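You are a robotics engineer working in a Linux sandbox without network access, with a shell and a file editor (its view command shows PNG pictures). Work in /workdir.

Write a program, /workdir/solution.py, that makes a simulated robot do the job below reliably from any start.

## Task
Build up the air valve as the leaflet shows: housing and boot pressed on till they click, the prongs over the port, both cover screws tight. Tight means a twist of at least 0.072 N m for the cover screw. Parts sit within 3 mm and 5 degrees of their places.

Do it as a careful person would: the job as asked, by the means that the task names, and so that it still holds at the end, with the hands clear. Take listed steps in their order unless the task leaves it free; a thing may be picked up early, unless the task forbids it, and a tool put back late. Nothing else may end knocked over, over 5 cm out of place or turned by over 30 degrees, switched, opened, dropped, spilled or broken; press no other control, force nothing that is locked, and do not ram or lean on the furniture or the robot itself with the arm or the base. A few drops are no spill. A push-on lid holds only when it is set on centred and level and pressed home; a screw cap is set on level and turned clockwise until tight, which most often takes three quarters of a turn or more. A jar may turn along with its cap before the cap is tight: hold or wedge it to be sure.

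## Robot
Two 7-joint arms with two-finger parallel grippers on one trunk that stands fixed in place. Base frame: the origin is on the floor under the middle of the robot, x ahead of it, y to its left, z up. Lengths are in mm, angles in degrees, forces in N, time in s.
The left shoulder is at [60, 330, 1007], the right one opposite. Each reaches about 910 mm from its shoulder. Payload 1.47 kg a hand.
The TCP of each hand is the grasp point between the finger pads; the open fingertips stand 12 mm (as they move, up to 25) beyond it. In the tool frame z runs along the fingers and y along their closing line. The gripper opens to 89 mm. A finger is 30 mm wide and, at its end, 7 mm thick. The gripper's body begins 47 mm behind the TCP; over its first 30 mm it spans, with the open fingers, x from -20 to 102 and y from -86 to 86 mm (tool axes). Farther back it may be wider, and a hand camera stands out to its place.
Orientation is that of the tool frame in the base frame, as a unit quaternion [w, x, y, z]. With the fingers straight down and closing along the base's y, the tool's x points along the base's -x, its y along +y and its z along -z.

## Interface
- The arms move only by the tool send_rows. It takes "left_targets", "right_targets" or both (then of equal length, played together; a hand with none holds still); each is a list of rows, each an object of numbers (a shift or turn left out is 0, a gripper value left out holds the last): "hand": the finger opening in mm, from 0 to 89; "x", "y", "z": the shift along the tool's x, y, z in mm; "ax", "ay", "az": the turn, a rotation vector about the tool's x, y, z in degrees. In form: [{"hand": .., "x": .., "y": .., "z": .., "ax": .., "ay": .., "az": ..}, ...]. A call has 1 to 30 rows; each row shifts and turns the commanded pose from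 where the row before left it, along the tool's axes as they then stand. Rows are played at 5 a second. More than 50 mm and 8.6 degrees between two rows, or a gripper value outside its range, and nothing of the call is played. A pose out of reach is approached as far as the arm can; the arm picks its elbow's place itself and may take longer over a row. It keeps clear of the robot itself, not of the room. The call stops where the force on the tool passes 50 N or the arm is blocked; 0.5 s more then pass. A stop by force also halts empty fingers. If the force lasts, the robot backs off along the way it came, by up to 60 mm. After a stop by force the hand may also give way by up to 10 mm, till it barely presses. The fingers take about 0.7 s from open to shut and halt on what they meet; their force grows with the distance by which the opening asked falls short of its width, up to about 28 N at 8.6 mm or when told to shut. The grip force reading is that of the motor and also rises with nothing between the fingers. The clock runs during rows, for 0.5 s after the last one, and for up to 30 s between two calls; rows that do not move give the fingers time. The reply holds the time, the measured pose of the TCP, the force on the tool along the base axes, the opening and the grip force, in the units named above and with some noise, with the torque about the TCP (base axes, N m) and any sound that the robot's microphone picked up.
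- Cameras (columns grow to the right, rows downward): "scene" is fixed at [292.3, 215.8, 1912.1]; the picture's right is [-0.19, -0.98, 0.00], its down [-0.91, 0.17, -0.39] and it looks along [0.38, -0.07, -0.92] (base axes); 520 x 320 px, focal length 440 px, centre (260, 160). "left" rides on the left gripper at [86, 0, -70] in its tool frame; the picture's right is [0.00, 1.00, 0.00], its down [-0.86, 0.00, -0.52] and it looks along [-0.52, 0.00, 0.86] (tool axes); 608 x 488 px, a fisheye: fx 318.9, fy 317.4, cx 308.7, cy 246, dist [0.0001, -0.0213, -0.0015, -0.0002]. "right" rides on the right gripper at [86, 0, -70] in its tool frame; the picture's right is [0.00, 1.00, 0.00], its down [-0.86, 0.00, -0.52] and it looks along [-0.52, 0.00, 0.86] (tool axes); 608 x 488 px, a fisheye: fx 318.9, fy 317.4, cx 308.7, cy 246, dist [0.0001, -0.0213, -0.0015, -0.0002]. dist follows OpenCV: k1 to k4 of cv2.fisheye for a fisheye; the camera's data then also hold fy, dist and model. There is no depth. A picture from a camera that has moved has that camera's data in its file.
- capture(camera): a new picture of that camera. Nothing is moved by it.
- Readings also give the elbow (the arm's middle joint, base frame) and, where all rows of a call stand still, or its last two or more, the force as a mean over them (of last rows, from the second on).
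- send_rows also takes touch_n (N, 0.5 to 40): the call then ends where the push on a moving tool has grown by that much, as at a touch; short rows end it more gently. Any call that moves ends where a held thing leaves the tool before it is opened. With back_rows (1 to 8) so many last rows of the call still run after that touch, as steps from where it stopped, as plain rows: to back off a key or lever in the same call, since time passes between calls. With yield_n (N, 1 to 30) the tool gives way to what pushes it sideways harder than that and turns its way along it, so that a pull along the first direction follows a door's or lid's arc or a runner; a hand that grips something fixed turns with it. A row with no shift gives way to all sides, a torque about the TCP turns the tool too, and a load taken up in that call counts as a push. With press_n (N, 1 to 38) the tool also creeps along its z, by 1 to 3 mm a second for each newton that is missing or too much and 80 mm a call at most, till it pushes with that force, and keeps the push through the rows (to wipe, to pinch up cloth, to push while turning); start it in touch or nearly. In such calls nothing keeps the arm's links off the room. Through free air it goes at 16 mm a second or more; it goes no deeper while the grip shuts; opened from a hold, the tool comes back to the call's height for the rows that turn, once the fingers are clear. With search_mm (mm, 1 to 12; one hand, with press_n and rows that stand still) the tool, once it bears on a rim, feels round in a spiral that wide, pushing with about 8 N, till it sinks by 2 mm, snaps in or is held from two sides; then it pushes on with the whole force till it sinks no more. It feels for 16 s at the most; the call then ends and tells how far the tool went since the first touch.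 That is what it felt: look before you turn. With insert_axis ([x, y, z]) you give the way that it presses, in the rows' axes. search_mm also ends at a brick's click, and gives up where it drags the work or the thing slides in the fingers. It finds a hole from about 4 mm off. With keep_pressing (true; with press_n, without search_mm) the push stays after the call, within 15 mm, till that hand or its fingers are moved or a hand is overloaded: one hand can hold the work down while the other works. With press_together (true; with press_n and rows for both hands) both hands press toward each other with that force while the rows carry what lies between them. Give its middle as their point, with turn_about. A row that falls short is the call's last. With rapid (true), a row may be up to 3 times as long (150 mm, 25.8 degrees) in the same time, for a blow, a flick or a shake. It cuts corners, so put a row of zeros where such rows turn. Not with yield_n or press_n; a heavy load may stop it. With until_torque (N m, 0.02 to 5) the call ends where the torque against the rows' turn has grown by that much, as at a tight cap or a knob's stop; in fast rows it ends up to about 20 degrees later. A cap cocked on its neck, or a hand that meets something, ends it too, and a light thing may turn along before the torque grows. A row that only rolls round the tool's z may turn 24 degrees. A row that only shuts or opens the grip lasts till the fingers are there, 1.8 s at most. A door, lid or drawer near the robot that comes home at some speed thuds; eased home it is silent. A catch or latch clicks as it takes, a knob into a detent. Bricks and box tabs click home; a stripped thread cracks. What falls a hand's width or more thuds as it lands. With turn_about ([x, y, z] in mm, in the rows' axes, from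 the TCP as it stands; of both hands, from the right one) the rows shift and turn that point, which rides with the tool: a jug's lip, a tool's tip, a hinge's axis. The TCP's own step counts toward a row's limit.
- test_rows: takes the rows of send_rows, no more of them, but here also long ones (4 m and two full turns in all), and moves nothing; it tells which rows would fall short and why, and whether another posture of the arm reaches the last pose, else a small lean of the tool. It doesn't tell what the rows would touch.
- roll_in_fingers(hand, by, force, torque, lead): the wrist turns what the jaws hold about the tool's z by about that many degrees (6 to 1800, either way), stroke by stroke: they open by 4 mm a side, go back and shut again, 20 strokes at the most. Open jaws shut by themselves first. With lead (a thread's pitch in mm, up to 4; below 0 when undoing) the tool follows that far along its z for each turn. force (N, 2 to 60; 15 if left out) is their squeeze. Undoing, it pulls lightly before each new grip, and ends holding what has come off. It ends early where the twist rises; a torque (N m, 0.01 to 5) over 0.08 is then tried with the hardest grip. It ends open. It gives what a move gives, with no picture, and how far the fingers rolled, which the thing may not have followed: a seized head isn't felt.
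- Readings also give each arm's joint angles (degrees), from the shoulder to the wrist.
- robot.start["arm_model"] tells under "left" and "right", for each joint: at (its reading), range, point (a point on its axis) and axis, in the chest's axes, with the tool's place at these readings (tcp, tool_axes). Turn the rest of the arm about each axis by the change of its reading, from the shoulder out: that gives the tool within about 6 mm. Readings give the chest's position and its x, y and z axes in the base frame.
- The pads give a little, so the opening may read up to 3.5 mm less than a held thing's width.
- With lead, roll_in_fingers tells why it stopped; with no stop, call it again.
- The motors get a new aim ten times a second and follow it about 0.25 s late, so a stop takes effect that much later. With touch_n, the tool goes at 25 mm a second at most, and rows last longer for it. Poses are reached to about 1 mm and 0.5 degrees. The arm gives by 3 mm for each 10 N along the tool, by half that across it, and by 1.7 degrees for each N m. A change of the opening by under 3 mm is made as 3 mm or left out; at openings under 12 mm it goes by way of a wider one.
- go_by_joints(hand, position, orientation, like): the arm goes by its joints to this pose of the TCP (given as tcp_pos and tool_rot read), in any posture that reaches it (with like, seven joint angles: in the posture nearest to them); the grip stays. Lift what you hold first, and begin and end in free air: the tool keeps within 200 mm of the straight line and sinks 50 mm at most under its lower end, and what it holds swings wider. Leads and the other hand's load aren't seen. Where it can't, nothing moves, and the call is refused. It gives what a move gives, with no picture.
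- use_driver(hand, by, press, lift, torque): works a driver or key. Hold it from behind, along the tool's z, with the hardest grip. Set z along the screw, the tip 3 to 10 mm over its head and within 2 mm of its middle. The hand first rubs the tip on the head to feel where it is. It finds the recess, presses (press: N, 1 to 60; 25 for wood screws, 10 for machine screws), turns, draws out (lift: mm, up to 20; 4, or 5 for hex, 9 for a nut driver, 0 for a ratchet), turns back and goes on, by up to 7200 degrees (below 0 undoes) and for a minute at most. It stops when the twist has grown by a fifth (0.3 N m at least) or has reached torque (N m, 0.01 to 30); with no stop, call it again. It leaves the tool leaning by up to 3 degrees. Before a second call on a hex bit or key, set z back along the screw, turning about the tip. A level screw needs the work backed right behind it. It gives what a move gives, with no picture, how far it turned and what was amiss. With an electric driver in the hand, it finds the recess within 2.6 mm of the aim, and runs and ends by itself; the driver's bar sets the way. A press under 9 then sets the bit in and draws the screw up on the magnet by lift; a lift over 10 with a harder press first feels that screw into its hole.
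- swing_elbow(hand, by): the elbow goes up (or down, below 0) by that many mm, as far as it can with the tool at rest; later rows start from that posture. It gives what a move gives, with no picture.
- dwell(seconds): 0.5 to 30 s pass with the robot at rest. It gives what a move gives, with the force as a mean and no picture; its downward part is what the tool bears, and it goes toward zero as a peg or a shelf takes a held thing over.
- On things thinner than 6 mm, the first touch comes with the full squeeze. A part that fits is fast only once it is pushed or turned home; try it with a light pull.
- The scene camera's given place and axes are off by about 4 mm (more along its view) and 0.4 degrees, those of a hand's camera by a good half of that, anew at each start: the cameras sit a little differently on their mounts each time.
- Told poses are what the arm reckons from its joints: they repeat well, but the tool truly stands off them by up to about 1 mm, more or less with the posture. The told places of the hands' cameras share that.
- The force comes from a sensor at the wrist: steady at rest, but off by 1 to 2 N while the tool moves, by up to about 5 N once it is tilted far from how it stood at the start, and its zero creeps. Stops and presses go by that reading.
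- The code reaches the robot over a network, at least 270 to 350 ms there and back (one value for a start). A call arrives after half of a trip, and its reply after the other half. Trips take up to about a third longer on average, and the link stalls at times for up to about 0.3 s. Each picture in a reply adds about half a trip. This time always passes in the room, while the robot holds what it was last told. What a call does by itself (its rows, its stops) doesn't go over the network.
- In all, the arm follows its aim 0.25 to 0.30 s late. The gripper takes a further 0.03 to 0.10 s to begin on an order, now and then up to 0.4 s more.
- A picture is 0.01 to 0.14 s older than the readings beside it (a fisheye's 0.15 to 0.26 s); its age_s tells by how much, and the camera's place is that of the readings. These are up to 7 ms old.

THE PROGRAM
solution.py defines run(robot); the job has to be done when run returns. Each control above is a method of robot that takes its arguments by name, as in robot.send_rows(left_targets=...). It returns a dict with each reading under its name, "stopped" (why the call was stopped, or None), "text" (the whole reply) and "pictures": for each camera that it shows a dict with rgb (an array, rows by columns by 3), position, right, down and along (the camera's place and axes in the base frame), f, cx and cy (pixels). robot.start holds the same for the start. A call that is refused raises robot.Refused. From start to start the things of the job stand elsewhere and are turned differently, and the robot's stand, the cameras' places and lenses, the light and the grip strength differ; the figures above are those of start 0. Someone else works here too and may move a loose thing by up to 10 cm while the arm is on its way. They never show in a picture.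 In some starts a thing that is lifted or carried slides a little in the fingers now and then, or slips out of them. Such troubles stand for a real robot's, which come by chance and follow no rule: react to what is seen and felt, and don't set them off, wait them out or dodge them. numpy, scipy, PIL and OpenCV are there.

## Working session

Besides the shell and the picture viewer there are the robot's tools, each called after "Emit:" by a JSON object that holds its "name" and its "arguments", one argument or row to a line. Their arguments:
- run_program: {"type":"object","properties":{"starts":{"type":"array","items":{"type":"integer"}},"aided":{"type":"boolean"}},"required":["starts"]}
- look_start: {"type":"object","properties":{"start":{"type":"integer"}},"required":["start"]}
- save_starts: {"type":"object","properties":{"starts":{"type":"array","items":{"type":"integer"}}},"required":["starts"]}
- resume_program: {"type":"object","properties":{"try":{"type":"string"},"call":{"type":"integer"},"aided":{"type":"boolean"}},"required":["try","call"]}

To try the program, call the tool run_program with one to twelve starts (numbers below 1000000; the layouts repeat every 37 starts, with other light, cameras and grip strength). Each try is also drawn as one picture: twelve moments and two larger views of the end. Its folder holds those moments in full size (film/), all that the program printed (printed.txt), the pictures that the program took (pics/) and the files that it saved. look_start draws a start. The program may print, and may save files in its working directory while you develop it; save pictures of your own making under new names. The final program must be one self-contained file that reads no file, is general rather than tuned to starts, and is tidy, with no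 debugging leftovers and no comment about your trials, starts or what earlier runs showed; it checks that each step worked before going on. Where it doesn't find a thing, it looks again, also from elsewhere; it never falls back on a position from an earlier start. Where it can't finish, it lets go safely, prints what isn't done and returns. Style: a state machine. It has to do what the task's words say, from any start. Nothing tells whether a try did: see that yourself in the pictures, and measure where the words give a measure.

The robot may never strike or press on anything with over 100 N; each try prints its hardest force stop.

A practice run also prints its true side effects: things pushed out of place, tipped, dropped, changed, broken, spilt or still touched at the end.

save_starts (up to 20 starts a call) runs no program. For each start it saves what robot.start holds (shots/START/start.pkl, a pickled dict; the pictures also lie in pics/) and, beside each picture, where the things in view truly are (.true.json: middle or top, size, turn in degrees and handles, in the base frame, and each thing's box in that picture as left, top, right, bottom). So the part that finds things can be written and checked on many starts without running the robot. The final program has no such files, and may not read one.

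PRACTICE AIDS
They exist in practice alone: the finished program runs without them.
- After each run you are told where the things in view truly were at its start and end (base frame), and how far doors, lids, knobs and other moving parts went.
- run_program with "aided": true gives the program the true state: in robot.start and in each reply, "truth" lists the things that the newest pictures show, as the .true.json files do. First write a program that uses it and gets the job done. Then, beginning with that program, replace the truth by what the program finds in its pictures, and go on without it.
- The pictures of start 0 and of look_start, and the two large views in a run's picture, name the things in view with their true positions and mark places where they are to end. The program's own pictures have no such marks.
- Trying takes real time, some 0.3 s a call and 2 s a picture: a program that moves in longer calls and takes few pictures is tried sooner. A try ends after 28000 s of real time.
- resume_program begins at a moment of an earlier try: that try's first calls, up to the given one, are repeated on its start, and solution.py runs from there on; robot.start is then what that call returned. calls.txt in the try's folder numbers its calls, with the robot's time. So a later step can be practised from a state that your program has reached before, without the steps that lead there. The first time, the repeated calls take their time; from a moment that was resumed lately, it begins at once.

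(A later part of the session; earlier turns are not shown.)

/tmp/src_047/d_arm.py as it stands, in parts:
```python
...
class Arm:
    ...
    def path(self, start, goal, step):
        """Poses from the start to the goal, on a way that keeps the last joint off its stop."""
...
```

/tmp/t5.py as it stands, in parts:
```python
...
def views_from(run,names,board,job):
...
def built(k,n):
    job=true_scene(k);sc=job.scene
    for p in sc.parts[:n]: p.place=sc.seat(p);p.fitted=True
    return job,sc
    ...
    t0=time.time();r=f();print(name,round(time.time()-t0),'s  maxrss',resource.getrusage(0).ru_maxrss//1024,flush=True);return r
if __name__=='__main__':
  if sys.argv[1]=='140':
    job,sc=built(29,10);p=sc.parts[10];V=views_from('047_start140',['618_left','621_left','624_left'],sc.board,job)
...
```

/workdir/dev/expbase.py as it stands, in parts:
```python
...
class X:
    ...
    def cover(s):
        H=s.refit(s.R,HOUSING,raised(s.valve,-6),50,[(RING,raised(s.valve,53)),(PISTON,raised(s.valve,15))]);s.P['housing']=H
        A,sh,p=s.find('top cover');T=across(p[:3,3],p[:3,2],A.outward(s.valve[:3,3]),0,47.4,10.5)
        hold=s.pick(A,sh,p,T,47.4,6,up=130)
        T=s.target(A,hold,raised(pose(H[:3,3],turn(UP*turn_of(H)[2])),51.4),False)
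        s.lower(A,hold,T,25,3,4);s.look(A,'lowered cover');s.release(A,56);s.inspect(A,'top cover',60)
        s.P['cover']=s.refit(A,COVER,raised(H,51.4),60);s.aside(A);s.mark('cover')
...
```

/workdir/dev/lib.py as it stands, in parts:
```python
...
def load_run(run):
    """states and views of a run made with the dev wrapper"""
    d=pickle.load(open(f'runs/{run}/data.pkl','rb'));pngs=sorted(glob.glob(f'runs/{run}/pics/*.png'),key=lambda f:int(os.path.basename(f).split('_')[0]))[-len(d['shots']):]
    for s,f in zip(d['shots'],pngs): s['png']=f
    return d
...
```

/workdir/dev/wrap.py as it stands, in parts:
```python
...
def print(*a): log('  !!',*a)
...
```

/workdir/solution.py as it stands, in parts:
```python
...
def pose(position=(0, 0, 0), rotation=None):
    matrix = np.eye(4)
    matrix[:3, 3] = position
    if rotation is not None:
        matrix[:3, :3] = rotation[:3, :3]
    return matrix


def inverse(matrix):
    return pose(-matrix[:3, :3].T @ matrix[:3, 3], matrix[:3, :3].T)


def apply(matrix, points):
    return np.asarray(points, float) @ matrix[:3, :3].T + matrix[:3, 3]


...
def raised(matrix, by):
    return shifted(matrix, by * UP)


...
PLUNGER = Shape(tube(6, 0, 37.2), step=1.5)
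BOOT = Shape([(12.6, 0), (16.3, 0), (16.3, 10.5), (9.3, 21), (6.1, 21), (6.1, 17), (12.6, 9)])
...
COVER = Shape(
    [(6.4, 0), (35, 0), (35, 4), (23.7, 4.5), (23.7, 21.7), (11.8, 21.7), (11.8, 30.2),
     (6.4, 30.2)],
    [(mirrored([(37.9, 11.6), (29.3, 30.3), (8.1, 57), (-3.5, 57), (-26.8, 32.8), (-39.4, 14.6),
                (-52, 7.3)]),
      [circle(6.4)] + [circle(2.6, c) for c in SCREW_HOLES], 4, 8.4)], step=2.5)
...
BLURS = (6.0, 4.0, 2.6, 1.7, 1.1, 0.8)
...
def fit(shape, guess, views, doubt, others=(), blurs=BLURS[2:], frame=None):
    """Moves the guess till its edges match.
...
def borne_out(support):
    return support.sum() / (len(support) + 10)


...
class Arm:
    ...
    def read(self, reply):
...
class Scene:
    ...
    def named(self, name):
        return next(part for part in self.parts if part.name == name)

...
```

```bash
cd /workdir && python3 - <<'E'
import glob,os,re,cv2,numpy as np,json
s=143
fs=sorted(glob.glob(f'runs/047_start{s}/pics/*.png'),key=lambda f:int(os.path.basename(f).split('_')[0]))
print([os.path.basename(f)[:-4].replace('_left','l').replace('_right','r') for f in fs])
sel=[f for f in fs if 930<=int(os.path.basename(f).split('_')[0])<=1160][-12:]
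tiles=[]
for f in sel:
    im=cv2.imread(f)[90:400,130:490].copy();im=np.uint8(255*(im/255)**0.7)
    cv2.putText(im,os.path.basename(f)[:-4],(4,18),0,0.6,(0,255,255),2);tiles.append(im)
cv2.imwrite('/tmp/e3.png',np.vstack([np.hstack(tiles[i:i+4]) for i in range(0,12,4)]))
L=[l.split() for l in open('runs/047_start143/calls.txt')]
caps=[i for i,l in enumerate(L) if l[3]=='capture']
g=[(a,b) for a,b in zip(caps,caps[1:]) if b-a>25];print(g)
for a,b in g[-2:]: print(L[a][1],' '.join(f'{float(L[i+1][1])-float(L[i][1]):.1f}' for i in range(a,b)))
E
```

```text
['000_scene', '000l', '000r', '007l', '012r', '018l', '022l', '025l', '029l', '035r', '039r', '043r', '047r', '053l', '056l', '060l', '064l', '069r', '072r', '076r', '080r', '084r', '087r', '101r', '105r', '108r', '112r', '115r', '119r', '136l', '139l', '143l', '152l', '156l', '166l', '169l', '172l', '176l', '180r', '186r', '189r', '201r', '204r', '213r', '216r', '221l', '224l', '227l', '235l', '238l', '251l', '254l', '257l', '260l', '264l', '271l', '274l', '309l', '345l', '381l', '413l', '416l', '429l', '432l', '449r', '452r', '456l', '459l', '463l', '470l', '473l', '480l', '483l', '488r', '491r', '494r', '501r', '504r', '513l', '516l', '519l', '523r', '526r', '529r', '533r', '540r', '543r', '551l', '554l', '557l', '561l', '564l', '567l', '571l', '575r', '578r', '581r', '585r', '588r', '596r', '599r', '610l', '613l', '616l', '619l', '623r', '626r', '629r', '632r', '635r', '644r', '647r', '657r', '660r', '664r', '667r', '671l', '676l', '679l', '689l', '693l', '701l', '704l', '708r', '711r', '714r', '721r', '725r', '734r', '737r', '740r', '743r', '746r', '753r', '756r', '769r', '772r', '775r', '778r', '781r', '789r', '793r', '805r', '808r', '811r', '814r', '819l', '822l', '825l', '842l', '845l', '849l', '857l', '861l',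 '898l', '943l', '947l', '950l', '953l', '956l', '960r', '963r', '966r', '969r', '977r', '981r', '997r', '1000r', '1003r', '1153l', '1156l', '1159l', '1332r', '1335r', '1338r', '1345r', '1348r', '1360r', '1363r', '1366r', '1369r', '1372r', '1380r', '1383r', '1397r', '1400r', '1414r', '1417r']
[(234, 267), (267, 302), (302, 336), (336, 367), (798, 834), (834, 879), (937, 1084), (1090, 1260)]
2007.3 9.2 6.0 1.3 1.9 1.8 1.8 1.8 3.1 3.0 1.3 2.0 1.3 1.6 3.6 2.0 4.2 1.3 1.4 1.5 1.4 1.3 2.2 1.9 1.3 2.7 2.0 2.0 1.3 1.3 1.4 1.3 1.5 1.3 1.4 1.4 6.2 3.9 3.4 2.4 4.4 1.3 1.3 1.4 1.3 1.4 1.3 1.3 1.3 1.6 3.2 2.2 2.5 2.6 1.3 1.3 1.5 1.5 1.4 2.0 2.1 1.4 1.5 3.1 3.4 1.6 4.1 1.3 1.6 3.2 3.4 1.5 4.2 1.6 3.3 3.4 1.9 4.1 1.4 1.3 1.3 1.6 1.3 1.3 1.6 2.0 1.8 2.0 2.5 1.9 1.4 1.3 1.4 1.4 1.5 1.4 1.5 6.3 2.4 2.5 1.3 1.4 1.4 1.3 1.4 1.3 1.4 1.3 2.0 1.4 3.5 2.0 4.2 1.3 1.3 1.5 1.4 1.3 1.4 1.4 1.3 1.6 3.2 3.4 2.1 4.2 1.4 1.4 1.4 1.4 1.4 1.4 1.4 1.6 1.7 1.6 2.2 2.1 3.3 3.3 2.3 1.6 2.8 1.4 2.4 3.7 1.4 0.7
2330.4 9.6 1.4 2.2 3.4 2.8 1.4 2.2 1.7 2.2 1.4 1.7 1.5 1.9 1.4 1.6 3.1 3.5 2.3 4.2 1.6 1.5 4.2 2.3 2.2 1.6 1.5 4.3 2.2 1.8 1.8 5.2 5.8 1.5 1.8 1.8 1.8 1.8 3.2 2.8 1.3 2.0 1.3 1.3 1.4 1.4 1.4 1.3 1.4 1.4 1.6 3.2 2.0 4.0 1.5 1.5 1.6 1.9 1.3 1.3 1.5 1.7 1.5 2.4 1.3 1.3 1.6 3.1 2.4 3.7 1.6 3.1 2.0 3.7 1.6 1.4 2.0 2.1 1.5 1.7 1.5 2.1 1.5 3.1 2.0 3.7 1.3 1.5 1.6 1.5 1.9 1.5 3.2 2.3 3.7 1.4 1.5 1.5 1.5 2.0 1.6 3.5 2.1 3.8 1.5 1.5 1.9 1.9 1.5 1.9 3.7 1.9 3.8 1.3 1.3 1.4 1.3 1.3 1.4 1.3 1.3 2.0 1.5 4.1 2.0 2.1 1.3 1.4 1.3 1.3 1.3 1.3 1.4 1.4 1.5 3.4 1.5 1.5 2.0 1.5 3.2 2.9 2.4 3.7 1.4 1.5 2.1 1.5 1.8 2.0 1.4 1.5 3.1 3.2 1.9 3.8 1.5 3.3 3.7 1.7 3.8 1.3 1.7 1.5 4.2 1.9 1.6 1.4 4.7 1.3 0.7
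```

View /tmp/e3.png

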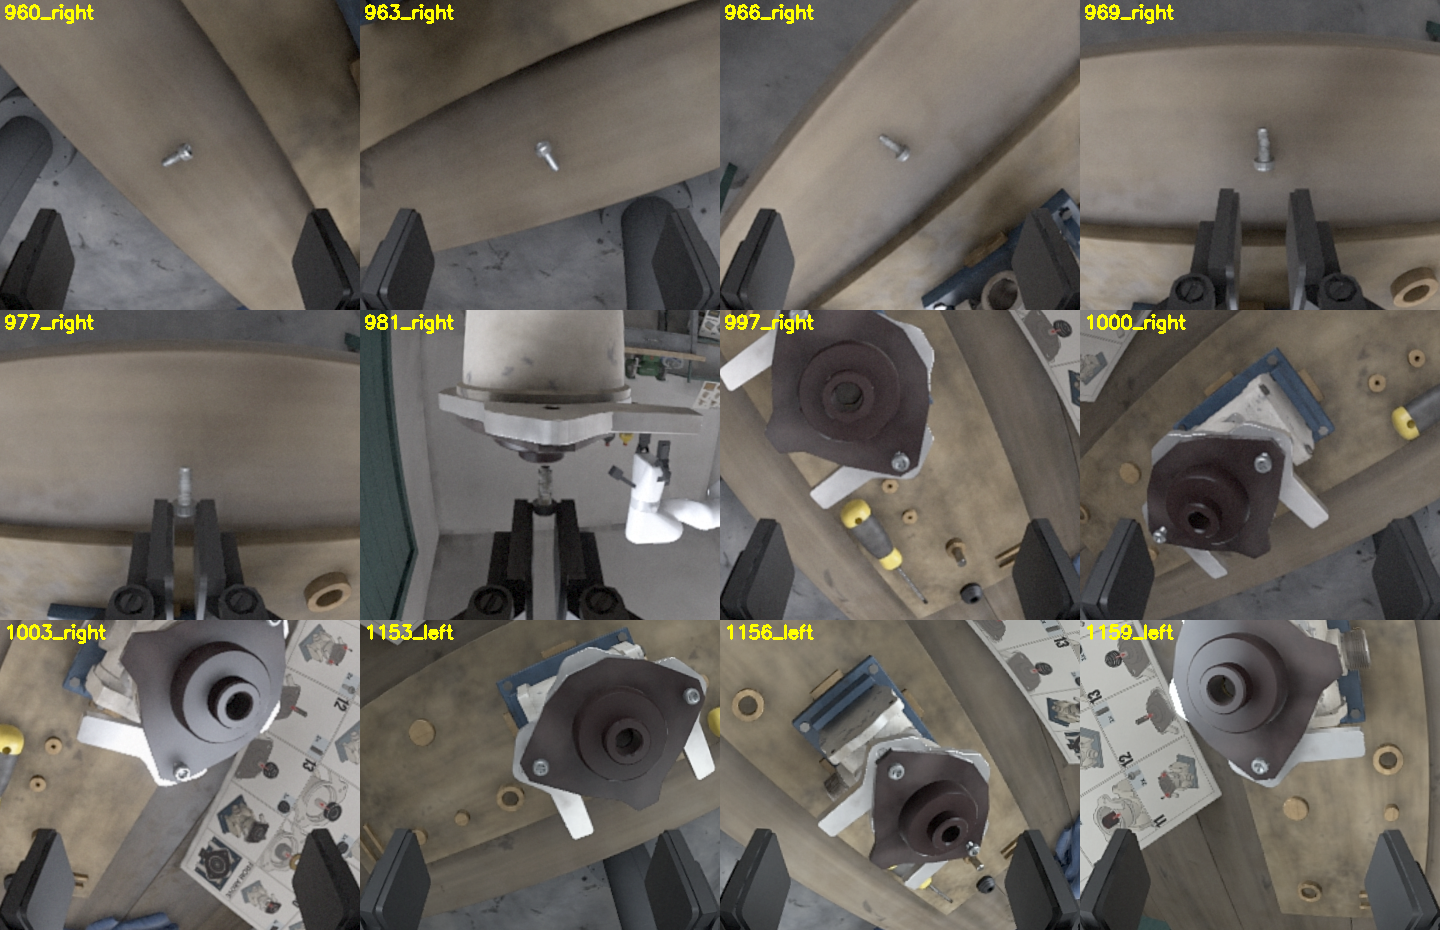

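```bash
cd /workdir && cmp solution.py runs/047_start120/solution.py && echo unchanged
```

```text
unchanged
```

Emit:
{"name": "run_program", "arguments": {
  "starts": [113,140],
  "aided": false
}}

```text
start 113: the program ran to its end; ended at 2059 s after 1004 calls; force stops 0; side effects: none; picture: runs/048_start113/film.png
truly, at the start (base frame, mm): inlet spring middle [609.0, 304.0, 767.0], turned -113.0 degrees; inlet poppet middle [598.0, 201.0, 770.0], turned 82.0 degrees; fibre gasket middle [640.0, 445.0, 761.0], turned -90.0 degrees; piston spring middle [728.0, 521.0, 758.0], turned -12.0 degrees; valve piston middle [789.0, 438.0, 775.0], turned 38.0 degrees; rubber buffer middle [656.0, -250.0, 747.0], turned -38.0 degrees; thrust ring middle [757.0, -188.0, 762.0], turned -90.0 degrees; top cover middle [760.0, -34.0, 767.0], turned 93.0 degrees; plunger middle [695.0, -122.0, 771.0], turned -90.0 degrees; piston housing middle [737.0, 295.0, 780.0], turned -90.0 degrees; cover screw middle [840.0, 50.0, 743.0], turned 14.0 degrees; dust boot middle [692.0, -188.0, 762.0], turned -90.0 degrees
truly, at the end (base frame, mm): top cover middle [694.0, 130.0, 912.0], turned -90.0 degrees; plunger middle [701.0, 130.0, 930.0], turned -65.0 degrees; piston housing middle [698.0, 130.0, 872.0], turned -90.0 degrees; cover screw middle [703.0, 84.0, 900.0], turned -128.0 degrees; cover screw middle [703.0, 177.0, 900.0], turned 40.0 degrees; dust boot middle [701.0, 129.0, 928.0], turned -80.0 degrees
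SEAT: the valve piston would not go in
PICK: the rubber buffer is no longer seen under the hand
The rubber buffer is not where it was.
AIM: the right hand was stopped: stopped in row 7 (right hand): the held thing left the tool; the commanded pose is now the measured one
The thrust ring is not where it was.
The valve is built up.

start 140: the program ran to its end; ended at 1806 s after 844 calls; force stops 0; side effects: none; picture: runs/048_start140/film.png
truly, at the start (base frame, mm): inlet spring middle [645.0, 428.0, 755.0], turned 75.0 degrees; inlet poppet middle [559.0, 160.0, 770.0], turned 54.0 degrees; fibre gasket middle [590.0, 345.0, 761.0], turned -90.0 degrees; piston spring middle [781.0, 353.0, 758.0], turned -177.0 degrees; valve piston middle [586.0, 249.0, 775.0], turned -89.0 degrees; rubber buffer middle [707.0, -222.0, 759.0], turned -90.0 degrees; thrust ring middle [707.0, -288.0, 762.0], turned -90.0 degrees; top cover middle [693.0, -120.0, 767.0], turned -90.0 degrees; plunger middle [645.0, -222.0, 771.0], turned -90.0 degrees; piston housing middle [687.0, 195.0, 780.0], turned -90.0 degrees; cover screw middle [521.0, -8.0, 743.0], turned 94.0 degrees; dust boot middle [618.0, -341.0, 757.0], turned 178.0 degrees; cross screwdriver middle [570.0, -195.0, 767.0], turned -90.0 degrees; mounted air valve middle [643.0, 30.0, 802.0], turned -90.0 degrees; valve board middle [645.0, 30.0, 752.0], turned -90.0 degrees
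truly, at the end (base frame, mm): top cover middle [643.0, 30.0, 912.0], turned -89.0 degrees; plunger middle [651.0, 30.0, 930.0], turned -62.0 degrees; piston housing middle [647.0, 31.0, 872.0], turned -90.0 degrees; cover screw middle [652.0, -16.0, 900.0], turned -152.0 degrees; cover screw middle [652.0, 77.0, 900.0], turned -150.0 degrees; dust boot middle [650.0, 30.0, 928.0], turned -104.0 degrees
The plunger is not on its seat.
The plunger is not on its seat.
The valve is built up.
```

```bash
cd /workdir && cat > /tmp/t6.py <<'E'
exec(open('/tmp/t5.py').read().split("if __name__=='__main__':\n  if")[0])
tiles=[]
for run in ('047_start120','047_start138','047_start122','047_start125','048_start113','048_start140'):
    k=int(run.split('start')[1])%37;job,sc=built(k,13)
    fs=sorted(glob.glob(f'runs/{run}/pics/*.png'),key=lambda f:int(os.path.basename(f).split('_')[0]))
    names=[os.path.basename(f)[:-4] for f in fs];last=[n for n in names[-6:] if n.split('_')[1]==names[-1].split('_')[1]][-2:]
    V=views_from(run,last,sc.board,job);cover=sc.named('top cover')
    c=fit(COVER,cover.place,V,(3,3,3,.3,.3,3),blurs=BLURS)[0];o=run
    for p in sc.parts[9:12]:
        g=c@inverse(sc.valve@pose(cover.seat))@sc.valve@pose(p.seat)
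        R=[fit(p.shape,raised(g,dz),V,(1,1,2,.3,.3,.3),[(COVER,c)]+[(BOOT,c@pose([0,0,21.9]))]*(p.shape is PLUNGER)) for dz in (-5.5,-3,0)]
        r,q=max(R,key=lambda r:borne_out(r[1]));o+=f' {p.name.split()[-1]} middle z {apply(r,p.shape.centre)[2]-c[2,3]+896.5:.1f}'
    print(o)
    if run[:3]=='048':
        for f in fs[-2:]:
            im=np.uint8(255*(cv2.imread(f)[120:400,150:470]/255)**0.7).copy();cv2.putText(im,run[-3:],(4,18),0,0.6,(0,255,255),2);tiles.append(im)
cv2.imwrite('/tmp/e4.png',np.hstack(tiles))
E
OMP_NUM_THREADS=1 python3 /tmp/t6.py; cmp solution.py /tmp/solution_047.py && cmp solution.py runs/048_start140/solution.py && echo "solution.py is the tested file"; grep -c "left the tool\|not in the fingers" runs/04[78]_*/printed.txt
```

```text
047_start120 screw middle z 899.2 screw middle z 898.7 plunger middle z 927.5
047_start138 screw middle z 898.9 screw middle z 898.1 plunger middle z 927.9
047_start122 screw middle z 899.1 screw middle z 899.5 plunger middle z 928.6
047_start125 screw middle z 901.7 screw middle z 900.5 plunger middle z 928.3
048_start113 screw middle z 903.1 screw middle z 900.9 plunger middle z 928.7
048_start140 screw middle z 902.4 screw middle z 902.0 plunger middle z 926.6
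solution.py is the tested file
runs/047_start113/printed.txt:1
runs/047_start116/printed.txt:0
runs/047_start120/printed.txt:0
runs/047_start122/printed.txt:0
runs/047_start125/printed.txt:0
runs/047_start127/printed.txt:3
runs/047_start131/printed.txt:0
runs/047_start134/printed.txt:2
runs/047_start138/printed.txt:0
runs/047_start140/printed.txt:2
runs/047_start143/printed.txt:0
runs/047_start146/printed.txt:0
runs/048_start113/printed.txt:1
runs/048_start140/printed.txt:0
```

View /tmp/e4.png

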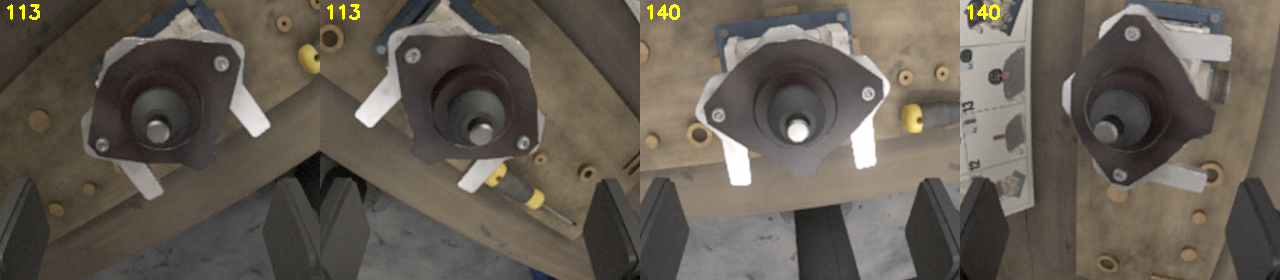

